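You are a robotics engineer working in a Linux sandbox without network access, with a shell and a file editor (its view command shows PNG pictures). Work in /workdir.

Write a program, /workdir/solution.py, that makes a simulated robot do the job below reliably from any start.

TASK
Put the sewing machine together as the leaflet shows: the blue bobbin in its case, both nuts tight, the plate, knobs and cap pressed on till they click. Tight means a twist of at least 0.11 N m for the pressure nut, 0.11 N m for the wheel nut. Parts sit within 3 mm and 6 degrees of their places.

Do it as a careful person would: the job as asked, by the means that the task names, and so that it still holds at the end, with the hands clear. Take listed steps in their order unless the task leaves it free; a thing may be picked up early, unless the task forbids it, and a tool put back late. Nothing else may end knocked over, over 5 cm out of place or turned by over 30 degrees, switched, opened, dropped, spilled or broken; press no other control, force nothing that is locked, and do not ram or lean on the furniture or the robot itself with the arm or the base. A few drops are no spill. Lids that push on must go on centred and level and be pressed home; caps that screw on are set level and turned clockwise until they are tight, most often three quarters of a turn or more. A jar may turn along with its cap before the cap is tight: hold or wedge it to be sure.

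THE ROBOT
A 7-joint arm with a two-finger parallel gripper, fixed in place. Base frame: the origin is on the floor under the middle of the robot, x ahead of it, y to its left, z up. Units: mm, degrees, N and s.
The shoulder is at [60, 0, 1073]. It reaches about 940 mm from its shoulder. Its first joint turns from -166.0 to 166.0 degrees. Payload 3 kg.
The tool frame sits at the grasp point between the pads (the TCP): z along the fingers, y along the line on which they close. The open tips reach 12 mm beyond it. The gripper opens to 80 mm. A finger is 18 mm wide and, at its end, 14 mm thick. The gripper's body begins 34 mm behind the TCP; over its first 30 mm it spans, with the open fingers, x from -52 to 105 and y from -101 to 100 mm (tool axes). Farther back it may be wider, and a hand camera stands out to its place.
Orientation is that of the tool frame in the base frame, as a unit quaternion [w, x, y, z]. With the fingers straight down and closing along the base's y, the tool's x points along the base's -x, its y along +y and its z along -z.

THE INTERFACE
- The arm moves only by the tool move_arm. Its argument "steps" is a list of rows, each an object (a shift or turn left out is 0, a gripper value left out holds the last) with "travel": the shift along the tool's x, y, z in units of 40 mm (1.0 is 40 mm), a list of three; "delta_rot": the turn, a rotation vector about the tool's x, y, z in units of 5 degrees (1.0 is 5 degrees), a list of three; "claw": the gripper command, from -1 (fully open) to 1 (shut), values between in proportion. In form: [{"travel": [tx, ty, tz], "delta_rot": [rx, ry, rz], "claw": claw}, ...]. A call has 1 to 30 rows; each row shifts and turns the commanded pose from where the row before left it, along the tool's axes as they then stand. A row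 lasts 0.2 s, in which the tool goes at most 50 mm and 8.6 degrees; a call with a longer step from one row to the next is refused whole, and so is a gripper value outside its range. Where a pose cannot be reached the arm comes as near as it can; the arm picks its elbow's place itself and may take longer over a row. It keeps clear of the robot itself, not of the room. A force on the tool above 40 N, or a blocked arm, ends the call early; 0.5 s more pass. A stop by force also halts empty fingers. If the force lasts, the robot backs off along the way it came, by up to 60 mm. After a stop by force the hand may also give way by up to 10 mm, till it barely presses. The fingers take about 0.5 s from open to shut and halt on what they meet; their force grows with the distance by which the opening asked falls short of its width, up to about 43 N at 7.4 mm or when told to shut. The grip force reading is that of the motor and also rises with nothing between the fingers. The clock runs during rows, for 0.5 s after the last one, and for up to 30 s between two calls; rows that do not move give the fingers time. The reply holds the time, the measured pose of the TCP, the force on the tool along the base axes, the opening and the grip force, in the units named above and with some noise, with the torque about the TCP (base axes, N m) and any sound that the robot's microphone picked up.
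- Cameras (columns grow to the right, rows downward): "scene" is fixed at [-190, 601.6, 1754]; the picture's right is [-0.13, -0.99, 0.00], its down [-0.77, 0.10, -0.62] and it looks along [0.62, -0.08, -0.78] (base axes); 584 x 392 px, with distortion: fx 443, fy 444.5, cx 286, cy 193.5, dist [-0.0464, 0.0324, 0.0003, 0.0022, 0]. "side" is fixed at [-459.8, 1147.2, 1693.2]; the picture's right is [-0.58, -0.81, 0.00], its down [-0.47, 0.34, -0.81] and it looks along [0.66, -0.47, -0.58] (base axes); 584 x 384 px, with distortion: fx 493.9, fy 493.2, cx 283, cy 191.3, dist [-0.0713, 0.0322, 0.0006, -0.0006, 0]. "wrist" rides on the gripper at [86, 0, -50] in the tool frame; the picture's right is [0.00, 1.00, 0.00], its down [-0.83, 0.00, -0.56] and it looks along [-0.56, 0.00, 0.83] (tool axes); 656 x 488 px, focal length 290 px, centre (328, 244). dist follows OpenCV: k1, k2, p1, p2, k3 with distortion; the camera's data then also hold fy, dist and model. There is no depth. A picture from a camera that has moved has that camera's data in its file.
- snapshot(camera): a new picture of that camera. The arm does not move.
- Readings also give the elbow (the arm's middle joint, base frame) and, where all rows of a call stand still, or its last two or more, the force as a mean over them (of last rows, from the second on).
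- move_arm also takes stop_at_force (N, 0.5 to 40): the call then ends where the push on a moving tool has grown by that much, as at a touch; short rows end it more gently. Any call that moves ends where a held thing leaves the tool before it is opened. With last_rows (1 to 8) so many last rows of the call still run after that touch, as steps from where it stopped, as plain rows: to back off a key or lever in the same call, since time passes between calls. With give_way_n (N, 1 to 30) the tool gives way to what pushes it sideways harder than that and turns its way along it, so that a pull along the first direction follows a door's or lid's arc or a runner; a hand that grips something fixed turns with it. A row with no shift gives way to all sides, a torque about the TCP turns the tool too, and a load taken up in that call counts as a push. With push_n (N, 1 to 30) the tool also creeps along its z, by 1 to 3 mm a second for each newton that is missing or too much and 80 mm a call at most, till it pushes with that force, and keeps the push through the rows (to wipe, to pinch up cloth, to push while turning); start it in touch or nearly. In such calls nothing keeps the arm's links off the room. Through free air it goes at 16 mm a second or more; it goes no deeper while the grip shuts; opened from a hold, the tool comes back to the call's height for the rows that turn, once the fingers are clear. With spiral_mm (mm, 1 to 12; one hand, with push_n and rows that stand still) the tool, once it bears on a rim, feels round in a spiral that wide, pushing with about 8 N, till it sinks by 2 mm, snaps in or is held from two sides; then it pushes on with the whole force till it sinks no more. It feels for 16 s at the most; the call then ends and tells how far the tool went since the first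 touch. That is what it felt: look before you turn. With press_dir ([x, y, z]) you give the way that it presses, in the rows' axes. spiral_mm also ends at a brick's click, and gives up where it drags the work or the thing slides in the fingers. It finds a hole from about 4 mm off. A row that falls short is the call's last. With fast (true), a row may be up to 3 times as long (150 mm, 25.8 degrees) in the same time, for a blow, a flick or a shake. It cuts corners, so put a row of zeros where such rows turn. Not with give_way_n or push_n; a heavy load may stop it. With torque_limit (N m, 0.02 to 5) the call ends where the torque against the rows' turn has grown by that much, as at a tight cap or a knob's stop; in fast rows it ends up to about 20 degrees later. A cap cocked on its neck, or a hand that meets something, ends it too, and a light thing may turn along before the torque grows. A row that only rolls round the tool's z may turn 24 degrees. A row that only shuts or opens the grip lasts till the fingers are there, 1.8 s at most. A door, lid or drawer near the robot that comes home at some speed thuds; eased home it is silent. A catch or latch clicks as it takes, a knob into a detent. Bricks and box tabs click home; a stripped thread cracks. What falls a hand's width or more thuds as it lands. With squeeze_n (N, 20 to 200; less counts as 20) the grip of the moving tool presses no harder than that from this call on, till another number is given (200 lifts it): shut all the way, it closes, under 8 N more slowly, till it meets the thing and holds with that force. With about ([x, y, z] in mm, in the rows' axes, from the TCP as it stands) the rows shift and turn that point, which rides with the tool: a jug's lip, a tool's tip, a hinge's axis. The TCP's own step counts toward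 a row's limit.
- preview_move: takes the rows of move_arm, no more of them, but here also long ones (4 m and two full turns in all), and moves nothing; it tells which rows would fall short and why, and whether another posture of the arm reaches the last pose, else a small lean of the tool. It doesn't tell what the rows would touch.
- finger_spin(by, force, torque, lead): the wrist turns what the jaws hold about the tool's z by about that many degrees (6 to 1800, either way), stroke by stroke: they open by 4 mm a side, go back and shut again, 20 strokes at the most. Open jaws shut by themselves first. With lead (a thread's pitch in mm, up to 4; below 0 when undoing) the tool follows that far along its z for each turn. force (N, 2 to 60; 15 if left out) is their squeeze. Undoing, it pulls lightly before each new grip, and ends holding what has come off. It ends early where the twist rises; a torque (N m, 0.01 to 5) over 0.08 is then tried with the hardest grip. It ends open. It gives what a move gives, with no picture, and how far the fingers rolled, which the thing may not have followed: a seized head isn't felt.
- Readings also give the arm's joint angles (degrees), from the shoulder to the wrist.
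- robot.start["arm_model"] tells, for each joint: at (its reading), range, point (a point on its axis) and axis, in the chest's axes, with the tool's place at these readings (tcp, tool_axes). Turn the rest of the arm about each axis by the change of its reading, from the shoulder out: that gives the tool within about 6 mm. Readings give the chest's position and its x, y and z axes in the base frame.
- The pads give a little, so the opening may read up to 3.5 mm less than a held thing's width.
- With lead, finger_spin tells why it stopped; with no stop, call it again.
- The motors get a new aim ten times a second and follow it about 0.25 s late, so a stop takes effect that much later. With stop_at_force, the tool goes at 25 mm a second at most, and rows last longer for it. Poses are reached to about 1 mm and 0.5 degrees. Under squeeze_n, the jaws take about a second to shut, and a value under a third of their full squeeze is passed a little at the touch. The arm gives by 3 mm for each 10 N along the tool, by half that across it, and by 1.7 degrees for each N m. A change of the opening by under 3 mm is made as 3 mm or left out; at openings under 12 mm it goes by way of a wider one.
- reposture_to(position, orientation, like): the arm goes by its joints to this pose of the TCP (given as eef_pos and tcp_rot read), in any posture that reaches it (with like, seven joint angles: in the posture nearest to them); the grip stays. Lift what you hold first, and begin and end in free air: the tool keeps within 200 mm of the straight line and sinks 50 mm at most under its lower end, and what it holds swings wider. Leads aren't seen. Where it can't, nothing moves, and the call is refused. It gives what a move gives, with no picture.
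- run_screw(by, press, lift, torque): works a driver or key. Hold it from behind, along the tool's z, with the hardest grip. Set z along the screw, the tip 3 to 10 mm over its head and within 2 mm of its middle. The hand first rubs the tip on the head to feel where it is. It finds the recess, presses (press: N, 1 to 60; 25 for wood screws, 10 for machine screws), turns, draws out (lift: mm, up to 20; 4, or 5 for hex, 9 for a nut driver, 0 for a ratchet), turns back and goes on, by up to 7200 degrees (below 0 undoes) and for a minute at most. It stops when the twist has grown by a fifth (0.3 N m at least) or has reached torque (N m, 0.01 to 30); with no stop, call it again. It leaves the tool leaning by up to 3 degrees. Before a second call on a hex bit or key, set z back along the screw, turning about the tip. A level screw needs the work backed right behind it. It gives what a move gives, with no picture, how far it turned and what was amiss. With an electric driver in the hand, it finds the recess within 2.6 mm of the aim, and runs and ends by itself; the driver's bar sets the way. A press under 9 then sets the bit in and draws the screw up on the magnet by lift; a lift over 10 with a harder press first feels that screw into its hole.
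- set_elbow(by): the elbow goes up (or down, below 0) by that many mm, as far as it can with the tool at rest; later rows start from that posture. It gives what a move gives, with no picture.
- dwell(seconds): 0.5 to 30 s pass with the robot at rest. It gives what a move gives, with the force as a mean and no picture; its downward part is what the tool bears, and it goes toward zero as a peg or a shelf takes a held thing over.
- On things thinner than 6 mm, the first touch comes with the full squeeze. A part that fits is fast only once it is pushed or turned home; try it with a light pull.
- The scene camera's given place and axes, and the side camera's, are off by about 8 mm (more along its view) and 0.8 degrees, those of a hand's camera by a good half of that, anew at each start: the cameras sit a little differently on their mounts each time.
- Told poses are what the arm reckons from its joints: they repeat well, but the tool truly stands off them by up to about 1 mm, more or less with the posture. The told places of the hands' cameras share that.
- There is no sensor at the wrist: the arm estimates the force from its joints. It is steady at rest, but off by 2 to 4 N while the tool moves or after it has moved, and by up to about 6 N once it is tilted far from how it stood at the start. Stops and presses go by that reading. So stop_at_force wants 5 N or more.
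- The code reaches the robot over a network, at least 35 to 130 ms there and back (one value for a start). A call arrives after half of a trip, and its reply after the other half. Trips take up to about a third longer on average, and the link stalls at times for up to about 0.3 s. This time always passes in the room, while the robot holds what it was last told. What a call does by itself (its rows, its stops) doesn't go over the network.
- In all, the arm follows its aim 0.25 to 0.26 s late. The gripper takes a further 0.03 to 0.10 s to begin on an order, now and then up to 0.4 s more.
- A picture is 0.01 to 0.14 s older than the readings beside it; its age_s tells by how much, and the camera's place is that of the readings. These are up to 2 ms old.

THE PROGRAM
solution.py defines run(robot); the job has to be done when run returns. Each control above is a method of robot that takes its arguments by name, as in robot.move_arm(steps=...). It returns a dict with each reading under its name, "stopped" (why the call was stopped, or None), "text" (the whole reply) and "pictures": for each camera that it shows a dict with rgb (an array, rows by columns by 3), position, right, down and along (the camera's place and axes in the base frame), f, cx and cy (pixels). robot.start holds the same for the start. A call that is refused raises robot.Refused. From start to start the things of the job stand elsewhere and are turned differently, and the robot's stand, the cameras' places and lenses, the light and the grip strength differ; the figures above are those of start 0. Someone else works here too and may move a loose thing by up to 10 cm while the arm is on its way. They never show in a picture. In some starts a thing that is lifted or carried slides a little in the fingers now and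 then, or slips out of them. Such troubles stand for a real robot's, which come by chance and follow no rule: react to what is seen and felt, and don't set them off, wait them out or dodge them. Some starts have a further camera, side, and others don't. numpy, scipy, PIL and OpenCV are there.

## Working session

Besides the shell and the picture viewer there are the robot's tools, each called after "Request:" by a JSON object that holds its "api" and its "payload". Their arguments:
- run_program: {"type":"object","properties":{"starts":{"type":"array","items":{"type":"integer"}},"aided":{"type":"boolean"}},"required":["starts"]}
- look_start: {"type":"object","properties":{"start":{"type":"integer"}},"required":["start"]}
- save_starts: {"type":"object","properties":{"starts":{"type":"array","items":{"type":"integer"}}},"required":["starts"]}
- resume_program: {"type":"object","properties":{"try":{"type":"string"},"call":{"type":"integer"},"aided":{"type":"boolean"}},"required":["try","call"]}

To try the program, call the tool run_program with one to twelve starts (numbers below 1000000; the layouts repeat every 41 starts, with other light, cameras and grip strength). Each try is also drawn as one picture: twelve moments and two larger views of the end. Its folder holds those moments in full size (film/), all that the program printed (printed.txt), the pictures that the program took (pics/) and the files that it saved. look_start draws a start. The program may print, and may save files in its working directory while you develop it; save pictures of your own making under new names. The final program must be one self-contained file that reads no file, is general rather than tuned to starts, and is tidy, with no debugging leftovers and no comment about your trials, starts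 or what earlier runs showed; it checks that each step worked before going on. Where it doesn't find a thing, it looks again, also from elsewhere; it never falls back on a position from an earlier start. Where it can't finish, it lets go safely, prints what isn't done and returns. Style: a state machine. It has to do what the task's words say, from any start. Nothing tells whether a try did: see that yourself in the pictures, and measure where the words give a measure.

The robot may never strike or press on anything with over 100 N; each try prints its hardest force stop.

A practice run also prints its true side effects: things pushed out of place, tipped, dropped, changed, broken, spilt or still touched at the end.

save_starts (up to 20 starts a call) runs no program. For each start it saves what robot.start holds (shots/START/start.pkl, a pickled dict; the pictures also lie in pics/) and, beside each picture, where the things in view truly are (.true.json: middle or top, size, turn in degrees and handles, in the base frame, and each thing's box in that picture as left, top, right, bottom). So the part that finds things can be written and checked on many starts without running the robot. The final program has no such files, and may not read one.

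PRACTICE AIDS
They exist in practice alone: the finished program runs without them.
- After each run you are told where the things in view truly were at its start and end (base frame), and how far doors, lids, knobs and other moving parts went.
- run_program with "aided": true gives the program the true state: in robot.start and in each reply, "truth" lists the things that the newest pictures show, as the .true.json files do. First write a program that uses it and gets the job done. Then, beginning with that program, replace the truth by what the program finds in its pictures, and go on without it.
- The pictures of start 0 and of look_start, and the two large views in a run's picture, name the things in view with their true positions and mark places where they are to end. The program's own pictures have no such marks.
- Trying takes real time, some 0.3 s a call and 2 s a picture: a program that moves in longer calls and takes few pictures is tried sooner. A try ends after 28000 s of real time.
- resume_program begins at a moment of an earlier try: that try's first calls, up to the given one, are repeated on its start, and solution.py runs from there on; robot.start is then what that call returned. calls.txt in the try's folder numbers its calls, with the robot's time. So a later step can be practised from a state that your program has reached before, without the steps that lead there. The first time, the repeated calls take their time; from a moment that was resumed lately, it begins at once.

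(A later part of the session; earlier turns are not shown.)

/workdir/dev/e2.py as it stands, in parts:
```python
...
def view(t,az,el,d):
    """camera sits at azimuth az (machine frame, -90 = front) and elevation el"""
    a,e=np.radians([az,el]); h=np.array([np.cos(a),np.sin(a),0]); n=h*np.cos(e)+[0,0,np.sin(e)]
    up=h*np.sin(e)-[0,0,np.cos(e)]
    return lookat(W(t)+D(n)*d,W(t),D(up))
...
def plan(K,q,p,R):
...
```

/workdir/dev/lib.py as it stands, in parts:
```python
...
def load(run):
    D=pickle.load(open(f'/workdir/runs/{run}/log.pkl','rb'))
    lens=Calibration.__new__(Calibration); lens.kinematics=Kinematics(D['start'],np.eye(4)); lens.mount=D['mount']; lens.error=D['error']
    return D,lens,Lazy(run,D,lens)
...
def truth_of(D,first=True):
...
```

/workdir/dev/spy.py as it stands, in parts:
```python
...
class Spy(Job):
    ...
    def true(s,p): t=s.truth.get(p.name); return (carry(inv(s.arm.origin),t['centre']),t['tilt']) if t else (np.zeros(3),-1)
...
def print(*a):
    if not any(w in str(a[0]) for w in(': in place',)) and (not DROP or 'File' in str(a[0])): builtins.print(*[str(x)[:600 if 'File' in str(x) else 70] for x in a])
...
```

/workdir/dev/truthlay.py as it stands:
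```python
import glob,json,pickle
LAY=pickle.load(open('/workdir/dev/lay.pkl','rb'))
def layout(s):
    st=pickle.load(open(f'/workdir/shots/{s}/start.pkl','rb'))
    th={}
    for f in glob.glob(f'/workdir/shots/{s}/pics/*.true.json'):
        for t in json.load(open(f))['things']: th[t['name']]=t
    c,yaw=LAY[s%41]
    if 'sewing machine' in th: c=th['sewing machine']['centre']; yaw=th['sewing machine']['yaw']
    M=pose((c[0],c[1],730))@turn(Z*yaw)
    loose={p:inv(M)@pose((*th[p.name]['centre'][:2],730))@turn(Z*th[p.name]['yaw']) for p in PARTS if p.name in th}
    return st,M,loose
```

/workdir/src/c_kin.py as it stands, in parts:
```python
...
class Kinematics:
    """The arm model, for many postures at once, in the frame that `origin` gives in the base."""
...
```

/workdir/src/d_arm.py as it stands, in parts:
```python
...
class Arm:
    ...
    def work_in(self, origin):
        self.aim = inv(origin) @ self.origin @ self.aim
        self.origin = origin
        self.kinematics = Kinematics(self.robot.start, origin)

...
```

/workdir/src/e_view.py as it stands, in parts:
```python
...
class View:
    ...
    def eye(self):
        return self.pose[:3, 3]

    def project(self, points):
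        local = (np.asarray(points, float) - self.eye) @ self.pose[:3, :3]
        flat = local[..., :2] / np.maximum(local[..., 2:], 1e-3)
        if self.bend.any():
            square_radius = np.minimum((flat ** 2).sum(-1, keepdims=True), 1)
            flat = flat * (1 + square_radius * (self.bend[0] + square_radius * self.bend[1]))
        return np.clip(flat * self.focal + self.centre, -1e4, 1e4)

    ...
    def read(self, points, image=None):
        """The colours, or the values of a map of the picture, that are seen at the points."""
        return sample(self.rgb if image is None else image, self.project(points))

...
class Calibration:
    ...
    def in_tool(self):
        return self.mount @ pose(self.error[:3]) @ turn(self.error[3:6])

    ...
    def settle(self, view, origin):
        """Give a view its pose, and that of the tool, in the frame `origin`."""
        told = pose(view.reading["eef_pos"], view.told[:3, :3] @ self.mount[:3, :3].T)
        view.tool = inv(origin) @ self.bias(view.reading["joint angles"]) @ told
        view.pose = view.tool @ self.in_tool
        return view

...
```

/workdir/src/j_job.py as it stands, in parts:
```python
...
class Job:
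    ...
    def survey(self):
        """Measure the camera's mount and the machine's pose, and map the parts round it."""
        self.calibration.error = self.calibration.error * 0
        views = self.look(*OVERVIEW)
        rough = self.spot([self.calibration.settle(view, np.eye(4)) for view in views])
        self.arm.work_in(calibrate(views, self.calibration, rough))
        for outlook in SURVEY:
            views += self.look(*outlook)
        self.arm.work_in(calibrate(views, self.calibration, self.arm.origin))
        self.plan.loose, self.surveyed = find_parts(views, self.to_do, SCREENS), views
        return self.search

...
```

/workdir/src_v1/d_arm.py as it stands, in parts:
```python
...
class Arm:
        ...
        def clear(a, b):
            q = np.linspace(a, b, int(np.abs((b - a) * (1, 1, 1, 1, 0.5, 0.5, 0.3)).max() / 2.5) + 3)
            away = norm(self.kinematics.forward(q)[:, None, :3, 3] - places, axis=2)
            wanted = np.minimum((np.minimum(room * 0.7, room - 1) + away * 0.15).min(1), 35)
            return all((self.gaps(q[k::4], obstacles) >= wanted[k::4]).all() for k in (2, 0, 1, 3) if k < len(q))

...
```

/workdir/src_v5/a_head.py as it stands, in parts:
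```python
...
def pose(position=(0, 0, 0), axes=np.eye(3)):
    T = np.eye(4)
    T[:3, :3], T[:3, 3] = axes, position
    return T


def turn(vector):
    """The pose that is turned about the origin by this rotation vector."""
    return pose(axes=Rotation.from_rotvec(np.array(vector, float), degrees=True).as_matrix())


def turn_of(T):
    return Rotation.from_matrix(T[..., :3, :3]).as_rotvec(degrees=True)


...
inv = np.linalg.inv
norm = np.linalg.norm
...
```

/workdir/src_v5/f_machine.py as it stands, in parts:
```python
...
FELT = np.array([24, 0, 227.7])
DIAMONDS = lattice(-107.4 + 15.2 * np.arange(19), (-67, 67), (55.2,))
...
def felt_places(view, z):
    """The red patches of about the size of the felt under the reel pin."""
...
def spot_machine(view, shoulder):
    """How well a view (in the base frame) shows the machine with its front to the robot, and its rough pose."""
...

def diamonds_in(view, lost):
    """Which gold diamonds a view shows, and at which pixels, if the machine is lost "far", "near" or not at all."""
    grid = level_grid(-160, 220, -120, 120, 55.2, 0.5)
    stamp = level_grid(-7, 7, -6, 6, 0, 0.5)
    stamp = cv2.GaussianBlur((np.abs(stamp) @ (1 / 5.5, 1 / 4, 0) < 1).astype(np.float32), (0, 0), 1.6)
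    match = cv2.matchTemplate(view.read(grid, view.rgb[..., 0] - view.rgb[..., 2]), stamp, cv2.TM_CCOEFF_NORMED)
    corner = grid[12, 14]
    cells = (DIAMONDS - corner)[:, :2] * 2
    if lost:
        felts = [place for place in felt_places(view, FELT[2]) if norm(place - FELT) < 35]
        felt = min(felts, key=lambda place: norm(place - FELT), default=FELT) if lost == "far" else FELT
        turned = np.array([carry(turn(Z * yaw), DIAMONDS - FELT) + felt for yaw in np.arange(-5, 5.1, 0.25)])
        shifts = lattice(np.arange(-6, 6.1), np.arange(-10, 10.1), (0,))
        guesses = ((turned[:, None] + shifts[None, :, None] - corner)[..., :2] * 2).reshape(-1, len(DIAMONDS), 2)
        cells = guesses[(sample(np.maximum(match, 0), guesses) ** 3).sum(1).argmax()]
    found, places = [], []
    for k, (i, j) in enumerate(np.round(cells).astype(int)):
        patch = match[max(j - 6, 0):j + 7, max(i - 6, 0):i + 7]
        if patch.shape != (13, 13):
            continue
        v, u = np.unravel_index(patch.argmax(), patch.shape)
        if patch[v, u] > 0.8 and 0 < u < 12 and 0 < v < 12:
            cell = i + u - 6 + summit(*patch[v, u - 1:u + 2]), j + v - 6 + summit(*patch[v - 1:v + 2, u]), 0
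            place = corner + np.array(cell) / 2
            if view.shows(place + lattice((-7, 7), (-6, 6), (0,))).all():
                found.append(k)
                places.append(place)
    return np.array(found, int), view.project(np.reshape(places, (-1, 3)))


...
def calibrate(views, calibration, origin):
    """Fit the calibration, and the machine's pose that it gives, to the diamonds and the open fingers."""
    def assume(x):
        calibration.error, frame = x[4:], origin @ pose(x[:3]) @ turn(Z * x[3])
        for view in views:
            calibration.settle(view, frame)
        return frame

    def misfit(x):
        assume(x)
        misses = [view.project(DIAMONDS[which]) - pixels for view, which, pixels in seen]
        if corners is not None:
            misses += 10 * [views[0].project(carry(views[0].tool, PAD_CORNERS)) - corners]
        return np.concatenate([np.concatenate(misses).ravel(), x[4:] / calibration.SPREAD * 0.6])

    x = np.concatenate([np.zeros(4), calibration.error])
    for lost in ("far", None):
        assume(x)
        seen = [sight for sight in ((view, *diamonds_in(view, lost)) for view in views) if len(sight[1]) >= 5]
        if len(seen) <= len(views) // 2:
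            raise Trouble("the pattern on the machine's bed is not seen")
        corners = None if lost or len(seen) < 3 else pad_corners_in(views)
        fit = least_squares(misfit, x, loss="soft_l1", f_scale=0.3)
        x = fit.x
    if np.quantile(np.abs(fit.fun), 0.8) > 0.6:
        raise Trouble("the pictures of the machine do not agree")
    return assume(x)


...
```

```bash
cd /workdir; cat runs/038_start795312/spy.txt | cut -c1-200 | head -30; cat > dev/cal1.py <<'E'
exec(open('/workdir/dev/lib.py').read())
run=sys.argv[1]; D,lens,V=load(run)
ks=[k for k,l in enumerate(D['log']) if l['name']=='survey']
print(D['error'])
_ls=least_squares
def least_squares(f,x,**k):
    r=_ls(f,x,**k); print('   fit',r.x[:10],'q80 %.2f'%np.quantile(np.abs(r.fun),.8),len(r.fun)); return r
_di=diamonds_in
def diamonds_in(view,lost):
    w,p=_di(view,lost); 
    print('      ',view.k,lost,len(w),w.min() if len(w) else '',np.median(p-view.project(DIAMONDS[w]),0) if len(w) else ''); return w,p
for a in range(0,len(ks),7):
    views=[V[k] for k in ks[a:a+7]]; lens.error=np.zeros(13)
    shoulder=lens.kinematics.shoulder
    sc,rough=spot_machine(lens.settle(views[0],np.eye(4)),shoulder); print('survey',a,'spot',sc,(inv(D['origin'])@rough)[:3,3],turn_of(inv(D['origin'])@rough))
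    try:
        o=calibrate(views[:1],lens,rough); print('  first',(inv(D['origin'])@o)[:3,3],turn_of(inv(D['origin'])@o))
        o=calibrate(views,lens,o); print('  second',(inv(D['origin'])@o)[:3,3],turn_of(inv(D['origin'])@o))
    except Trouble as t: print('  TROUBLE',t)
E
python3 dev/cal1.py 038_start795312
```

```text
#32 survey  [474.85 416.08 729.59] found 0 [ 0.    0.36 -0.22  0.09  0.26  0.16  0.03]
   TROUBLE survey the pictures of the machine do not agree 47.6 
#32 back_off  
#67 survey  [474.45 415.64 728.9 ] found 0 [ 0.    0.02 -0.04  0.25 -0.12  0.44  0.  ]
   TROUBLE survey the pictures of the machine do not agree 98.9 
#67 back_off  
#106 survey  [474.59 408.56 730.26] found 12 [ 0.   -0.02 -0.07  0.02  0.    0.01 -0.08]
#106 choose bobbin case lean 10 direct cost 0.3
#116 grasp bobbin case w32.8 g44.3
   hold bobbin case t3 est [-0.    0.   -0.08] -0.0 true [-0.55 -0.35 -1.06] 0
#122 insert bobbin case h11.1 F[ 0.78  0.35 -0.5 ] off[0. 0.]
#133 verify bobbin case [ 0.84  0.4  -0.18] 0.49 2v true [ 0.55  0.35 -0.06] 0
#133 choose wound bobbin lean 10 direct cost 0.5
#144 grasp wound bobbin w19.2 g43.6
   SLIP wound bobbin carried 3.3..4.9 s at [-156.  -27.  110.]
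   #147 bring reposture_to  the held thing left the tool; the commanded pose is now the measured one {}
   TROUBLE bring the arm was stopped on its way: the held thing left the tool; the commanded pose is now the measured one 231.4 
#147 back_off wound bobbin 
[-1.4  -2.37 -1.31  0.3  -0.56 -0.37  0.   -0.02 -0.07  0.02  0.    0.01 -0.08]
survey 0 spot 0.4783823297647589 [-4.55  2.2  -0.26] [0.   0.   3.08]
       0 far 19 0 [3.35 0.62]
   fit [-0.41  3.32 -0.41 -3.41  0.    0.   -0.   -0.01 -0.13 -0.02] q80 0.07 51
       0 None 19 0 [-0.01  0.01]
   fit [-0.42  3.32 -0.41 -3.41  0.    0.    0.   -0.01 -0.13 -0.02] q80 0.07 51
  first [-5.14  5.49 -0.67] [ 0.    0.   -0.33]
       0 far 19 0 [-0.    0.01]
       1 far 21 2 [ 0.57 -5.16]
       2 far 28 0 [7.59 7.96]
       3 far 30 0 [6.31 6.39]
       4 far 18 0 [  2.08 -11.12]
       5 far 38 0 [6.81 7.19]
       6 far 31 0 [-0.67 -0.24]
   fit [  2.24 -15.32  -7.77   1.18   1.19  -6.14 -11.12  -0.52  -1.19  -1.49] q80 1.88 383
       0 None 15 0 [0.19 1.33]
       1 None 4 1 [0.75 1.65]
       2 None 25 0 [0.23 0.52]
       3 None 23 1 [-0.89 -0.01]
       4 None 0  
       5 None 38 0 [0.24 0.52]
       6 None 30 0 [-0.08 -0.22]
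   fit [  4.97 -10.55   1.22   1.62   3.64  -8.92  -8.66  -0.84  -1.46  -1.91] q80 1.11 315
  TROUBLE the pictures of the machine do not agree
survey 7 spot 0.47493035079029833 [-4.59  1.08 -0.26] [0.   0.   3.08]
       7 far 19 0 [3.39 1.28]
   fit [-0.29  3.84 -1.1  -3.4  -0.    0.    0.    0.01 -0.15 -0.02] q80 0.09 51
       7 None 19 0 [-0.02  0.01]
   fit [-0.32  3.84 -1.1  -3.4  -0.   -0.   -0.    0.01 -0.15 -0.02] q80 0.09 51
  first [-5.11  4.9  -1.36] [ 0.    0.   -0.32]
       7 far 19 0 [-0.02  0.01]
       8 far 21 2 [ 0.87 -4.96]
       9 far 28 0 [7.31 7.51]
       10 far 28 0 [6.1  5.71]
       11 far 18 0 [  1.6  -10.93]
       12 far 38 0 [6.48 6.87]
       13 far 31 0 [-0.8   0.21]
   fit [  3.09 -19.53  -2.52   0.47   0.07  -5.12 -18.02  -0.58  -0.9   -0.67] q80 2.36 379
       7 None 0  
       8 None 4 1 [0.43 1.83]
       9 None 26 0 [0.07 0.86]
       10 None 20 11 [-0.96 -0.22]
       11 None 3 0 [-1.95 -0.93]
       12 None 36 0 [0.23 0.09]
       13 None 28 4 [ 0.05 -0.16]
   fit [  4.97 -13.65   8.93   0.36   5.93  -5.36 -14.2   -0.59  -1.64  -0.26] q80 0.65 273
  TROUBLE the pictures of the machine do not agree
survey 14 spot 0.4645254216767868 [-4.05  4.65 -0.26] [ 0.    0.   -2.92]
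       14 far 19 0 [-0.67  1.04]
   fit [-0.47  0.43  0.18  2.63  0.   -0.   -0.   -0.   -0.16 -0.02] q80 0.06 51
       14 None 19 0 [-0. -0.]
   fit [-0.44  0.43  0.19  2.63  0.   -0.    0.   -0.   -0.16 -0.02] q80 0.06 51
  first [-4.47  5.1  -0.07] [ 0.    0.   -0.29]
       14 far 19 0 [-0.01 -0.  ]
       15 far 21 0 [-2.53  5.14]
       16 far 27 0 [6.39 7.89]
       17 far 19 0 [6.6  6.84]
       18 far 18 0 [  1.69 -10.62]
       19 far 38 0 [5.93 7.18]
       20 far 30 0 [-0.18 -0.13]
   fit [ 3.12 -5.36 -3.53  0.7  -2.6  -3.52 -0.45  0.16 -0.43 -0.83] q80 0.32 357
       14 None 19 0 [ 0.16 -0.12]
       15 None 21 0 [0.11 0.25]
       16 None 28 0 [-0.07  0.22]
       17 None 30 0 [-0.01  0.  ]
       18 None 19 0 [0.86 0.82]
       19 None 38 0 [-0.06  0.1 ]
       20 None 30 0 [ 0.13 -0.03]
   fit [ 4.5  -5.08  0.07  0.29 -1.4  -2.37 -1.31  0.3  -0.56 -0.37] q80 0.16 423
  second [0. 0. 0.] [ 0.  0. -0.]
```

```bash
cd /workdir; cat > dev/cal2.py <<'E'
exec(open('/workdir/dev/lib.py').read())
N=int(sys.argv[1]); K=float(sys.argv[2])
_ls=least_squares; last={}
def least_squares(f,x,**k):
    r=_ls(f,x,**k); last['r']=r; return r
for run in sys.argv[3:]:
    try: D,lens,V=load(run)
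    except Exception: continue
    ks=[k for k,l in enumerate(D['log']) if l['name']=='survey']
    views=[V[k] for k in ks[:7]]; true=lens.in_tool.copy(); m0=lens.mount.copy(); tools=[v.told@inv(m0) for v in views]
    felt=''.join('F' if any(norm(p-FELT)<35 for p in felt_places(v,FELT[2])) else '-' for v in views)
    rng=np.random.default_rng(1); o=[]
    for n in range(N):
        lens.mount=m0 if n==0 else true@pose(rng.normal(0,(2.5,2.5,4))*K)@turn(rng.normal(0,.35,3)*K)
        for v,t in zip(views,tools): v.told=t@lens.mount
        lens.error=np.zeros(13)
        try:
            sc,rough=spot_machine(lens.settle(views[0],np.eye(4)),lens.kinematics.shoulder)
            og=calibrate(views,lens,calibrate(views[:1],lens,rough)); e=norm((inv(D['origin'])@og)[:3,3]); r=last['r']
            o.append(('BAD' if e>1.5 else '')+'%.1f/%.2f/%d/%.1f'%(e,np.quantile(np.abs(r.fun),.8),len(r.fun),np.abs(lens.error/lens.SPREAD).max()))
        except Trouble as t: o.append('TROUBLE')
    print(run,felt,D['error'][:6].round(1),*o,flush=True)
E
ls runs | grep -E '^03[0-58]_' | OMP_NUM_THREADS=1 xargs -P 2 -n 6 python3 dev/cal2.py 4 1 2>&1 | sort
```

```text
030_start16 F-FFFFF [-4.5 -3.3 -2.7 -0.2 -0.   0.3] 0.0/0.10/431/0.9 0.0/0.10/431/0.9 0.0/0.10/431/0.4 0.0/0.10/431/0.4
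030_start18 F-FFFFF [ 0.5  2.6 -1.7 -0.5  0.2  0.1] 0.0/0.12/433/1.0 BAD2.0/0.16/367/42.4 0.0/0.12/433/0.5 0.0/0.12/433/0.5
030_start19 F-FFFFF [ 3.3 -2.  -0.5  0.1  0.3  0.2] 0.0/0.12/433/0.7 TROUBLE 0.0/0.12/433/0.5 0.0/0.12/433/0.5
030_start20 F-FFFFF [-6.4  0.3  2.6 -0.4 -0.1  0.1] 0.0/0.08/431/1.3 0.1/0.08/431/0.9 0.0/0.08/431/0.5 0.0/0.08/431/0.5
030_start21 F-FFFFF [-1.6  1.7  4.8 -0.2  0.2 -0.1] 0.0/0.11/429/1.2 TROUBLE 0.0/0.11/429/1.2 0.0/0.11/429/1.2
030_start8 F-FFFFF [-7.6 -2.5  3.4  0.2  0.1 -0.1] 0.0/0.11/393/3.4 0.3/0.11/429/3.3 0.3/0.11/429/3.3 0.3/0.11/429/3.3
031_start2 F-FFFFF [-9.1  0.1 -3.1  0.2 -0.2  0. ] 0.0/0.13/397/1.8 0.2/0.13/433/1.5 0.2/0.13/433/1.5 0.2/0.13/433/1.5
031_start8 F-FFFFF [-7.6 -2.5  3.4  0.2  0.1 -0.1] 0.0/0.11/377/3.6 0.7/0.10/429/3.5 0.7/0.09/429/3.5 0.7/0.09/429/3.5
032_start22 F-FF-FF [ 0.3  0.7 -6.9 -0.2  0.5 -0.4] 0.0/0.10/411/1.4 0.1/0.11/411/1.0 0.0/0.10/411/1.3 0.0/0.10/411/1.4
032_start30 F-FFFFF [ 1.2  4.   1.1 -0.2  0.4 -0.1] 0.0/0.09/335/2.0 TROUBLE 0.3/0.09/413/2.0 0.3/0.09/413/2.0
032_start31 F-FFFFF [ 6.1  0.9  4.3  0.1  0.1 -0. ] 0.0/0.11/431/1.2 TROUBLE 0.0/0.11/431/0.4 0.0/0.11/431/0.4
032_start32 F-FFFFF [-4.2 -3.   7.4  0.1  0.2  0.5] 0.0/0.11/421/1.5 TROUBLE 0.0/0.11/421/1.2 0.0/0.11/421/1.2
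032_start33 F-FFFFF [-3.  -0.9 -3.5 -0.1  0.4  0.4] 0.0/0.10/411/0.8 TROUBLE 0.0/0.09/411/0.5 0.0/0.09/411/0.5
032_start34 F-FFFFF [-3.6  0.7  4.6  0.1  0.2  0.2] 0.0/0.13/433/1.3 TROUBLE 0.0/0.14/433/1.3 0.0/0.14/433/1.3
032_start35 F-FFFFF [ 0.5  0.1  9.9 -0.2 -0.2  0.1] 0.0/0.10/435/2.0 0.2/0.11/387/0.9 0.0/0.10/435/0.4 0.0/0.10/435/0.4
033_start26 F-FFFFF [-4.8  2.4  0.5 -0.1 -0.3  0.1] 0.0/0.17/431/1.0 0.0/0.17/431/0.9 0.0/0.17/431/0.9 0.0/0.17/431/0.9
033_start28 F-FFFFF [-2.   0.6  4.5  0.  -0.2 -0.3] 0.0/0.11/433/1.0 TROUBLE 0.0/0.11/433/1.0 0.0/0.11/433/1.0
033_start32 F-FFFFF [-4.2 -3.   7.4  0.1  0.2  0.5] 0.0/0.12/421/1.5 TROUBLE 0.0/0.12/421/1.3 0.0/0.12/421/1.3
033_start36 F-FFFFF [-1.3  2.9  5.2 -0.3 -0.2 -0.1] 0.0/0.09/417/1.0 0.2/0.08/359/0.9 0.1/0.09/415/0.8 0.0/0.09/417/0.8
033_start37 F-FFFFF [ 2.8  3.2  6.2  0.  -0.5 -0. ] 0.0/0.09/427/1.2 TROUBLE 0.0/0.09/427/0.7 0.0/0.09/427/0.7
033_start38 F-FFFFF [-4.   0.6  2.8 -0.4  0.4 -0.4] 0.0/0.11/421/0.9 0.6/0.09/291/0.9 0.0/0.11/421/0.9 0.0/0.11/421/0.9
034_start45 F-FFFFF [-0.8  2.  11.2 -0.1 -0.4  0.2] 0.0/0.10/433/2.2 0.5/0.08/357/1.0 0.0/0.10/433/0.8 0.0/0.10/433/0.8
034_start46 F-FFFFF [ 1.6 -0.1 -1.4  0.2  0.1 -0.5] 0.0/0.12/431/1.1 0.0/0.12/431/0.9 0.0/0.12/431/0.5 0.0/0.12/431/0.5
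034_start50 F-FFFFF [ 1.9  0.6  5.5 -0.1 -0.   0.2] 0.0/0.08/413/1.1 0.0/0.08/413/1.1 0.0/0.08/413/1.1 0.0/0.08/413/1.1
034_start53 F-FF-FF [-0.2 -5.1 -4.3  0.5  0.3 -0. ] 0.0/0.08/431/1.0 0.0/0.08/431/0.9 0.0/0.08/431/0.8 0.0/0.08/431/0.8
034_start58 F-FFFFF [-3.5 -0.6 -2.  -0.3  0.1 -0.3] 0.0/0.10/433/0.7 0.0/0.10/433/0.9 0.0/0.10/433/0.5 0.0/0.09/433/0.5
034_start64 F-FFFFF [-2.6 -3.9  6.8  0.1 -0.2  0.4] 0.0/0.10/433/3.9 0.0/0.10/433/3.9 0.0/0.10/433/4.1 0.0/0.10/433/4.1
035_start47 F-FFFFF [ 3.3 -3.  -1.2  0.2  0.  -0.1] 0.0/0.11/425/0.7 0.2/0.10/369/0.9 0.0/0.12/425/0.6 0.0/0.11/425/0.6
035_start48 F-FFFFF [-5.7  2.9  6.3  0.1  0.1  0.1] 0.0/0.10/429/1.3 1.0/0.08/343/1.5 0.1/0.10/429/1.2 0.1/0.10/429/1.2
035_start51 F-FFFFF [ 0.3 -3.9  1.  -0.2  0.2  0. ] 0.0/0.09/433/0.8 TROUBLE 0.0/0.09/433/0.4 0.0/0.09/433/0.4
035_start82 F-FF-FF [ 1.6 -5.9  0.6  0.1 -0.2  0. ] 0.0/0.11/431/1.3 0.0/0.11/431/1.3 0.0/0.11/431/1.3 0.0/0.11/431/1.3
035_start84 F-FFFFF [-1.1 -1.6  6.8  0.4  0.   0.4] 0.0/0.09/413/1.4 0.2/0.08/369/0.9 0.0/0.09/411/0.7 0.0/0.08/413/0.7
035_start85 F-FFFFF [ 0.3 -1.3 -0.9 -0.2  0.9  0. ] 0.0/0.08/433/1.7 0.0/0.08/433/1.4 0.0/0.08/433/1.4 0.0/0.08/433/1.3
038_start795312 F-FFFFF [-1.4 -2.4 -1.3  0.3 -0.6 -0.4] TROUBLE 0.9/0.10/429/1.7 0.8/0.10/429/1.7 0.8/0.10/429/1.6
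```

```bash
cd /workdir; python3 - <<'E'
def sub(f,a,b):
    p='src/'+f; s=open(p).read(); assert s.count(a)==1,(f,a,s.count(a)); open(p,'w').write(s.replace(a,b))
sub('f_machine.py','''def diamonds_in(view, lost):
    """Which gold diamonds a view shows, and at which pixels, if the machine is lost "far", "near" or not at all."""
''','''def diamonds_in(view, lost):
    """Which gold diamonds a view shows, and at which pixels, if the machine is lost "far", "near" or not at all.

    One diamond is like the next, so from far off they are counted from the felt, and only if that is seen.
    """
    felts = [place for place in felt_places(view, FELT[2]) if norm(place - FELT) < 35] if lost == "far" else [FELT]
    if not felts:
        return np.zeros(0, int), np.zeros((0, 2))
''')
sub('f_machine.py','''        felts = [place for place in felt_places(view, FELT[2]) if norm(place - FELT) < 35]
        felt = min(felts, key=lambda place: norm(place - FELT), default=FELT) if lost == "far" else FELT
''','''        felt = min(felts, key=lambda place: norm(place - FELT))
''')
sub('f_machine.py','for lost in ("far", None):','for lost in ("far", "near", None):')
sub('f_machine.py','''    if np.quantile(np.abs(fit.fun), 0.8) > 0.6:
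''','''    if np.quantile(np.abs(fit.fun), 0.8) > 0.35 or np.abs(x[4:] / calibration.SPREAD).max() > 8:
''')
E
sed -i 's/default_rng(1)/default_rng(sum(map(ord,run)))/' dev/cal2.py
cat >> dev/cal2.py <<'E'
E
ls runs | grep -E '^03[0-58]_' | OMP_NUM_THREADS=1 xargs -P 2 -n 6 python3 dev/cal2.py 8 1.4 > /tmp/cal.txt 2>&1; wc -l /tmp/cal.txt; grep -o 'TROUBLE\|BAD' /tmp/cal.txt | sort | uniq -c; grep -E 'TROUBLE|BAD|795312|Error' /tmp/cal.txt | cut -d']' -f1,2 | sed 's/\[.*\]//'
```

```text
34 /tmp/cal.txt
      4 TROUBLE
032_start30 F-FFFFF  0.3/0.09/417/2.0 0.3/0.09/417/2.0 0.3/0.09/417/2.0 0.3/0.09/417/2.4 0.3/0.09/417/2.0 0.3/0.09/417/2.1 0.3/0.09/417/2.2 TROUBLE
030_start8 F-FFFFF  0.4/0.11/429/3.3 0.4/0.11/429/3.3 0.4/0.11/429/3.3 TROUBLE 0.4/0.11/429/3.3 0.4/0.11/429/3.3 0.4/0.11/429/3.3 0.4/0.11/429/3.3
032_start33 F-FFFFF  0.0/0.10/411/0.9 0.0/0.10/411/1.1 0.0/0.10/411/1.5 TROUBLE 0.0/0.10/411/1.5 0.0/0.10/411/1.5 0.0/0.10/411/1.7 0.0/0.10/411/1.2
033_start32 F-FFFFF  0.1/0.13/423/1.5 0.1/0.13/423/1.3 0.1/0.13/423/1.5 TROUBLE 0.1/0.13/423/1.4 0.1/0.13/423/1.5 0.1/0.13/423/1.7 0.1/0.13/423/1.3
038_start795312 F-FFFFF  0.9/0.10/429/2.2 0.9/0.10/429/2.2 0.9/0.10/429/2.4 0.9/0.10/429/2.2 0.9/0.10/429/2.5 0.9/0.10/429/2.2 0.9/0.10/429/1.9 0.9/0.10/429/2.1
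```

```bash
cd /workdir; cat > dev/cal3.py <<'E'
exec(open('/workdir/dev/lib.py').read())
_ls=least_squares; _di=diamonds_in; LOG=[]
def least_squares(f,x,**k):
    r=_ls(f,x,**k); LOG.append(('   fit',r.x[:10].round(1),'q80 %.2f'%np.quantile(np.abs(r.fun),.8),len(r.fun))); return r
def diamonds_in(view,lost):
    w,p=_di(view,lost); e=np.median(p-truep[view.k][w],0).round(0) if len(w) else ''
    LOG.append(('      ',view.k,lost,len(w),'err vs true',e)); return w,p
for run in sys.argv[1:]:
    D,lens,V=load(run)
    ks=[k for k,l in enumerate(D['log']) if l['name']=='survey']
    views=[V[k] for k in ks[:7]]; true=lens.in_tool.copy(); m0=lens.mount.copy(); tools=[v.told@inv(m0) for v in views]
    truep={v.k:v.project(DIAMONDS) for v in views}
    rng=np.random.default_rng(sum(map(ord,run))); K=1.4
    for n in range(8):
        lens.mount=m0 if n==0 else true@pose(rng.normal(0,(2.5,2.5,4))*K)@turn(rng.normal(0,.35,3)*K)
        for v,t in zip(views,tools): v.told=t@lens.mount
        lens.error=np.zeros(13); LOG.clear()
        try:
            sc,rough=spot_machine(lens.settle(views[0],np.eye(4)),lens.kinematics.shoulder)
            og=calibrate(views,lens,calibrate(views[:1],lens,rough))
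        except Trouble as t:
            d=inv(lens.mount)@true; print(run,t,d[:3,3],turn_of(d))
            for l in LOG[6:]:
                if l[0]=='   fit' or len(l[-1])==0 or np.abs(l[-1]).max()>1: print(*l)
E
python3 dev/cal3.py 032_start30 030_start8 032_start33 033_start32
```

```text
032_start30 the pictures of the machine do not agree [-1.75 -6.57  9.63] [ 1.25 -0.28 -0.3 ]
       1 far 0 err vs true 
       2 far 0 err vs true 
       3 far 0 err vs true 
       4 far 15 err vs true [ -3. -11.]
   fit [ -1.4 -56.6 -51.5   3.  -15.4   8.8   1.9   3.1   1.   -2.9] q80 0.60 193
       3 near 17 err vs true [24. -4.]
       4 near 18 err vs true [ -3. -11.]
   fit [ -5.3 -47.7 -49.6   3.6 -19.4  -0.4   7.6   1.8   1.6  -2. ] q80 0.97 257
       3 None 17 err vs true [25. -4.]
       4 None 18 err vs true [ -3. -11.]
   fit [ -4.7 -47.2 -45.5   3.8 -27.2   1.2   3.4   1.8   3.8  -4.6] q80 0.87 297
030_start8 the pictures of the machine do not agree [ 2.85  9.21 -3.04] [-0.23 -0.36 -0.33]
       1 far 0 err vs true 
       2 far 0 err vs true 
       3 far 0 err vs true 
       4 far 18 err vs true [ -3. -11.]
   fit [ -2.9  -2.1 -13.9   1.7  -3.2   2.9   0.6  -1.    0.5  -1.6] q80 0.68 225
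       2 near 21 err vs true [-11.   2.]
       3 near 27 err vs true [11. -2.]
   fit [ -5.5 -14.4 -12.5   1.3   5.1  11.2  13.    0.9  -0.6  -1. ] q80 1.31 343
       2 None 28 err vs true [-10.   2.]
       3 None 25 err vs true [12. -2.]
       4 None 0 err vs true 
   fit [ -6.2 -15.9 -10.2   1.8   4.2   6.4   8.4   0.1  -0.5  -1.4] q80 1.15 363
032_start33 the pictures of the machine do not agree [-4.75  7.61 -5.37] [-0.61 -0.81  0.21]
       1 far 0 err vs true 
       2 far 0 err vs true 
       3 far 0 err vs true 
       4 far 18 err vs true [ -3. -11.]
   fit [ 14.2   1.3 -36.4   1.3 -11.9  -5.8  13.   -2.2  -0.4  -1.1] q80 1.07 221
       3 near 12 err vs true [12. -2.]
       4 near 12 err vs true [ -3. -11.]
   fit [ 13.1   2.5 -24.2   1.2 -12.4   1.8   5.7  -1.2  -0.1  -0.7] q80 0.87 281
       3 None 10 err vs true [14. -2.]
       4 None 0 err vs true 
   fit [ 12.8   5.1 -14.8   0.7  -9.2   1.1   2.7  -1.4  -0.4  -0.5] q80 0.72 309
033_start32 the pictures of the machine do not agree [-4.75  7.61 -5.37] [-0.61 -0.81  0.21]
       1 far 0 err vs true 
       2 far 0 err vs true 
       3 far 0 err vs true 
       4 far 18 err vs true [ -3. -11.]
   fit [  1.7  -5.3 -19.7   0.7 -17.3   1.5  -0.2  -1.2   1.   -0.4] q80 1.10 213
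       2 near 16 err vs true [-12.   3.]
       3 near 17 err vs true [13. -2.]
   fit [ -4.5  -7.8 -39.1   1.5 -19.   -1.   23.4  -0.7   1.2  -1.2] q80 1.42 313
       2 None 15 err vs true [-12.   3.]
       3 None 12 err vs true [14. -2.]
       4 None 0 err vs true 
   fit [  1.   -6.9 -43.4   0.6 -16.5  -5.4  25.1  -1.3   0.9  -0.2] q80 1.17 311
```

```bash
cd /workdir; python3 - <<'E'
def sub(f,a,b):
    p='src/'+f; s=open(p).read(); assert s.count(a)==1,(f,a,s.count(a)); open(p,'w').write(s.replace(a,b))
sub('j_job.py','''        self.arm.work_in(calibrate(views, self.calibration, self.arm.origin))
        self.plan.loose''','''        central = [view for view in views if abs(view.eye[0]) < 80]
        for some in (central, views):
            self.arm.work_in(calibrate(some, self.calibration, self.arm.origin))
        self.plan.loose''')
E
sed -i 's/og=calibrate(views,lens,calibrate(views\[:1\],lens,rough))/og=calibrate(views,lens,calibrate(views[:1]+views[-2:],lens,calibrate(views[:1],lens,rough)))/' dev/cal2.py dev/cal3.py
ls runs | grep -E '^03[0-58]_' | OMP_NUM_THREADS=1 xargs -P 2 -n 6 python3 dev/cal2.py 8 1.4 > /tmp/cal.txt 2>&1; wc -l /tmp/cal.txt; grep -o 'TROUBLE\|BAD' /tmp/cal.txt | sort | uniq -c; grep -E 'TROUBLE|BAD|795312|Error' /tmp/cal.txt | cut -d']' -f1,2 | sed 's/\[.*\]//'; grep -oE '/0\.[0-9]+/' /tmp/cal.txt | sort | tail -1
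```

```text
34 /tmp/cal.txt
038_start795312 F-FFFFF  0.9/0.10/429/2.2 0.9/0.10/429/2.2 0.9/0.10/429/2.4 0.9/0.10/429/2.2 0.9/0.10/429/2.5 0.9/0.10/429/2.2 0.9/0.10/429/1.9 0.9/0.10/429/2.1
/0.17/
```

```bash
cd /workdir; for f in runs/0[23]*/spy.txt; do grep -H "SLIP" $f | sed 's/runs\///; s/\/spy.txt://; s/  */ /g'; done | awk '{k=$0; sub(/^[0-9]*_/,"",k); if(!(k in s)){s[k]=1; print}}' | cut -c1-110; ls runs | grep -E '^0[23]' | wc -l; cat dev/drop.py dev/only.py
```

```text
020_start24 SLIP cover plate carried 24.3..27.4 s at [-283. -87. 129.]
022_start7 SLIP cover plate carried 1.4..2.9 s at [-320. -190. 74.]
022_start9 SLIP hand wheel carried 1.3..2.6 s at [-299. -171. 81.]
025_start24 SLIP thread reel carried 2.0..3.6 s at [ 230. -207. 240.]
026_start12 SLIP thread reel carried 0.0..1.6 s at [ 281. -175. 89.]
029_start1 SLIP reel cap carried 0.0..1.7 s at [294. 69. 65.]
029_start8 SLIP wound bobbin carried 0.0..0.8 s at [-284. 74. 34.]
030_start16 SLIP wheel nut carried 5.9..8.2 s at [ 195. -216. 175.]
030_start18 SLIP stitch knob carried 2.0..4.9 s at [ 136. -152. 105.]
030_start20 SLIP thread reel carried 0.0..2.1 s at [454. -91. 91.]
030_start20 SLIP thread reel carried 5.7..7.2 s at [ 437. -101. 84.]
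032_start33 SLIP hand wheel carried 0.0..1.9 s at [340. 25. 80.]
033_start36 SLIP cover plate carried 0.0..2.1 s at [-246. -182. 73.]
033_start36 SLIP stitch knob carried 2.0..3.6 s at [ 18. -156. 82.]
033_start37 SLIP wheel nut carried 8.4..10.1 s at [266. -9. 199.]
034_start45 SLIP pressure nut carried 0.0..2.1 s at [-303. -145. 70.]
034_start58 SLIP hand wheel carried 0.0..1.8 s at [428. -29. 83.]
035_start47 SLIP cover plate carried 1.9..4.4 s at [-264. -117. 67.]
035_start48 SLIP stitch knob carried 0.0..2.2 s at [ 224. -198. 75.]
038_start795312 SLIP wound bobbin carried 3.3..4.9 s at [-156. -27. 110.]
82
DROP={p.name:1 for p in PARTS}
ONLY=('hand wheel','wheel nut'); ATTEMPTS=0; MAXCALLS=700
```

```bash
cd /workdir; tail -25 runs/034_start45/spy.txt | cut -c1-170; python3 - <<'E'
exec(open('/workdir/dev/lib.py').read())
D,lens,V=load('034_start45'); tr=truth_of(D)
k=Kinematics(D['start'],D['origin']); print('shoulder',k.shoulder)
for p,T in tr.items(): print(p.name,T[:3,3].round())
E
ls dev
```

```text
      suspect wheel nut 1 v r7 0.33 [-225.   95.   16.] 90 true [178. 150.   8.] 0
      suspect wheel nut 1 v r5 0.26 [227. -69.  16.] 90 true [178. 150.   8.] 0
      suspect wheel nut 1 v r3 0.28 [214. -93.  16.] 90 true [178. 150.   8.] 0
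      EXAMINED wheel nut 2 v r15 0.54 [178. 149.   8.] 0 true [178. 150.   8.] 0
#367 search wheel nut took 62 missing []
   TROUBLE choose the hand cannot get at it 748.8 
#367 back_off wheel nut 
#367 search_seat wheel nut [-0.56  0.1   0.2 ] 0.61 2v true [-0.3  -0.32  0.71] 90
      suspect wheel nut 3 v r15 0.58 [177. 150.   8.] 0 true [178. 150.   8.] 0
      suspect wheel nut 1 v r7 0.65 [-227.   76.   16.] 90 true [178. 150.   8.] 0
      suspect wheel nut 1 v r4 0.26 [215. -90.  16.] 90 true [178. 150.   8.] 0
      suspect wheel nut 1 v r3 0.33 [-575.   60.   16.] 90 true [178. 150.   8.] 0
      suspect wheel nut 1 v r3 0.35 [-579.   57.   16.] 90 true [178. 150.   8.] 0
      suspect wheel nut 1 v r3 0.36 [-579.   62.   16.] 90 true [178. 150.   8.] 0
      suspect wheel nut 1 v r3 0.30 [-577.   75.   16.] 90 true [178. 150.   8.] 0
      suspect wheel nut 1 v r3 0.27 [-575.   80.   16.] 90 true [178. 150.   8.] 0
      EXAMINED wheel nut 3 v r7 0.13 [-214.   88.   16.] 90 true [178. 150.   8.] 0
      EXAMINED wheel nut 2 v r15 0.54 [178. 149.   8.] 0 true [178. 150.   8.] 0
#398 search wheel nut took 85 missing []
   TROUBLE choose the hand cannot get at it 833.9 
#398 back_off wheel nut 
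#398 search_seat wheel nut [-0.56  0.1   0.2 ] 0.61 2v true [-0.3  -0.32  0.71] 90
      suspect wheel nut 2 v r15 0.54 [176. 150.   8.] 0 true [178. 150.   8.] 0
      EXAMINED wheel nut 2 v r15 0.56 [178. 149.   8.] 0 true [178. 150.   8.] 0
#415 search wheel nut took 57 missing []
shoulder [ -52.95 -632.23  342.6 ]
bobbin case [-284.   25.    0.]
wound bobbin [-410.   90.    0.]
cover plate [-394. -123.    0.]
presser spring [-126. -195.    0.]
pressure nut [-302. -145.    0.]
stitch knob [ -28. -158.    0.]
tension knob [ 173. -200.    0.]
hand wheel [420. -62.   0.]
wheel nut [178. 150.   0.]
empty bobbin [-205. -234.    0.]
thread reel [  65. -196.    0.]
reel cap [253. -73.   0.]
b1.py
b2.py
b3.py
b4.py
ba0.py
ba1.py
ba2.py
base.py
c1.py
c2.py
c3.py
c4.py
c5.py
c6.py
cal1.py
cal2.py
cal3.py
coarse.pkl
coarse.py
col.py
compact.py
d1.py
d2.py
d3.py
d4.py
d5.py
d6.py
d7.py
drawlay.py
drop.py
e1.py
e2.py
e3.py
e4.py
ef.py
f1.py
final_v6.py
fits.pkl
fits2.pkl
g1.py
g2.py
geo.py
h1.py
h2.py
i1.py
i2.py
i3.py
i4.py
job0.py
k1.py
k2.py
kin.py
lay.pkl
lib.py
lib_v3.py
mk.sh
mont.py
only.py
p1.py
p10.py
p2.py
p3.py
p4.py
p5.py
p6.py
p7.py
p8.py
p9.py
pl.py
pr.sh
prof.py
push_old.py
r1.py
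r4.py
reach.py
s1.py
short.py
sp.sh
spy.py
starts.txt
t1.py
t10.py
t2.py
t3.py
t4.py
t5.py
t6.py
t7.py
t8.py
t9.py
tri.pkl
triples.py
truthlay.py
v1.py
v2.py
v3.py
views24.pkl
```

View /workdir/runs/034_start45/film.png

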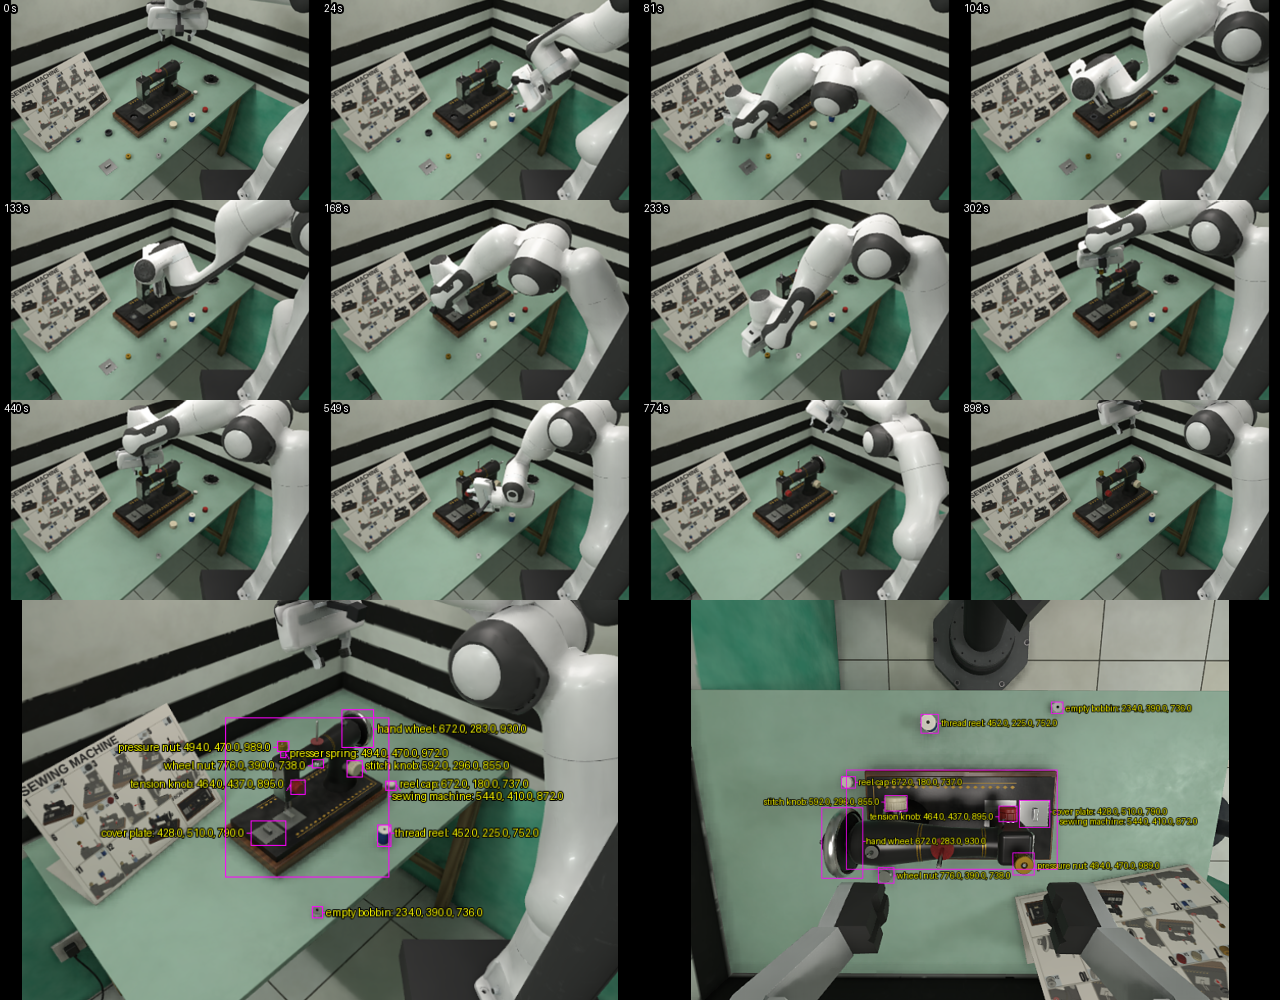

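```bash
cd /workdir; ls -lt dev/*.py | awk '{print $8,$9}' | head -40 | tr '\n' ';'; echo; cat dev/push_old.py | head -70; cat dev/p10.py | head -40
```

```text
06:12 dev/cal3.py;06:12 dev/cal2.py;06:04 dev/cal1.py;06:00 dev/short.py;05:19 dev/c1.py;05:00 dev/final_v6.py;04:53 dev/b4.py;04:40 dev/b3.py;04:39 dev/k2.py;04:39 dev/k1.py;04:19 dev/r4.py;03:59 dev/f1.py;03:32 dev/spy.py;03:26 dev/b2.py;03:25 dev/b1.py;02:25 dev/s1.py;02:24 dev/v3.py;02:24 dev/v2.py;01:51 dev/lib.py;01:51 dev/lib_v3.py;01:51 dev/g2.py;01:50 dev/c6.py;01:50 dev/c5.py;01:49 dev/c4.py;01:49 dev/c3.py;01:49 dev/c2.py;01:17 dev/t10.py;01:16 dev/t9.py;01:13 dev/i4.py;01:10 dev/i3.py;01:04 dev/i2.py;00:53 dev/i1.py;00:24 dev/only.py;23:49 dev/triples.py;23:46 dev/compact.py;21:36 dev/drop.py;21:18 dev/h2.py;21:14 dev/r1.py;21:09 dev/v1.py;21:07 dev/t7.py;
def pushing_poses(height):
    """Poses of the open hand in which a finger's face pushes along x, at the origin, on a thing of this height."""
    poses = []
    for lean, roll in lattice((0, 15, 30, 45, 55), YAWS):
        hand = turn(Y * (180 - lean)) @ turn(Z * roll)
        signs = np.where(hand[2, :2] > 0, -1, 1)
        box = lattice(np.linspace(-9, 9, 13), np.linspace(40, 54, 11), np.linspace(-8, 12, 15)) * (*signs, 1)
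        points = carry(hand, box)
        floor = points[:, 2].min() - 2
        for axis, sign in enumerate((*signs, 1)):
            normal = hand[:3, axis] * sign
            face = points[(box[:, axis] * sign >= (box[:, axis] * sign).max()) & (points[:, 2] < floor + height)]
            if normal[2] > -0.65 and len(face):
                heading = turn(Z * -np.degrees(np.arctan2(normal[1], normal[0])))
                face = carry(heading, face)
                edge = face[face[:, 0] > face[:, 0].max() - 1.5]
                if np.ptp(edge[:, 1]) > 11:
                    poses.append(pose(-edge.mean(0) * (1, 1, 0) - Z * floor) @ heading @ hand)
    return poses



    def push_way(self, part, T):
        """A way for one finger to push a part that cannot be gripped to where it can, or None."""
        obstacles, middle = self.obstacles(part), carry(T, part.middle)
        floor = (T @ inv(resting(part, slant_of(T))))[2, 3]
        lying = slant_of(T) == 90
        reach = np.hypot(part.radius, part.height / 2) if lying else part.radius
        hands = pushing_poses(min(2 * (middle[2] - floor), 16))
        balls = np.vstack([HAND, fingers(80) - (0, 0, 2, 0)])
        for distance in (40, 70, 100, 140):
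            ways = []
            for heading in YAWS:
                frame = pose((*middle[:2], floor)) @ turn(Z * heading)
                shifts = np.linspace(10, distance, 8)[:, None] * frame[:3, 0]
                room = np.min([solid.distance(middle + shifts) for solid in obstacles if solid.top > floor + 1], 0)
                end = middle + shifts[-1]
                if (room > reach + np.linspace(-2, 5, 8)).all() and supports(end, floor, reach + 15):
                    stations = [(-8, HOVER), (-8, 0), (distance / 2, 0), (distance, 0), (distance - 8, 0), (distance - 8, HOVER)]
                    tracks = [[frame @ pose((along - reach, 0, up)) @ hand for along, up in stations] for hand in hands]
                    way = self.best_way(tracks, balls, obstacles)
                    ways += [(way, pose(shifts[-1]) @ T)] * bool(way)
            for way, there in sorted(ways, key=lambda option: option[0].cost):
                if self.any_grip(part, there, obstacles):
                    return way
        return None


np.set_printoptions(suppress=True,precision=1,linewidth=200)
import pickle
def run(robot):
    job=Job(robot); job.find_machine(); job.survey(); arm=job.arm; plan=job.plan; out=[]; pics=[]
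    def truth(part):
        arm.send([{}]); d=robot.snapshot(camera='wrist')
        pics.append(dict(name=part.name,pic=d['pictures']['wrist'],tcp=np.array(arm.reading['eef_pos']),opening=arm.opening,truth=d['truth']))
        for t in d['truth']:
            if t['name']==part.name: return carry(inv(arm.origin),t['centre']),t['tilt']
        return None,None
    for part in [PARTS[k] for k in (1,3,4,6,8,9,10,11,5,0,2,7)]:
        if part not in plan.loose: continue
        job.part=part; n=0
        try:
            job.grip=plan.direct_grip(part,plan.loose[part],plan.obstacles(part))
            if not job.grip: continue
            job.approach()
            top,above,goal=job.grip.way.track
            arm.glide(above,goal,pace=10)
            for n in range(14):
                arm.shut(); t0=arm.reading['time']
                if arm.opening<5: break
                s=arm.glide(pose(Z*15)@goal,pace=5) or arm.glide(top,pace=10) or arm.glide(pose(Z*230)@goal,pace=15) or arm.glide(top,pace=20)
                if s:
                    h=arm.tool[2,3]-goal[2,3]; t=arm.reading['time']-t0; arm.open_to(80)
                    c,tilt=truth(part)
                    p=goal[:3,3]*(1,1,0); toward=unit((arm.kinematics.shoulder-p)*(1,1,0))
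                    job.look(p+toward*90+Z*330,p,-toward); c,tilt=truth(part)
                    print(part.name,'cycle',n,'slip h %.0f t %.1f'%(h,t),s[:20],'->',None if c is None else (c-p).round(),tilt)
                    break
                arm.glide(pose(Z*10)@goal,pace=10); job.feel(pose(Z*-1)@goal); arm.open_to(part.width+10); arm.glide(goal,pace=3)
            else:
                arm.glide(top,pace=10)
            out.append(n+1)
            if arm.tool[2,3]<top[2,3]-5: arm.open_to(part.width+10); arm.glide(top,pace=10)
        except (Trouble,robot.Refused) as e: print(part.name,e)
    print(out)
    pickle.dump(dict(log=pics,origin=arm.origin,error=job.lens.error,mount=job.lens.mount),open('log.pkl','wb'))
```

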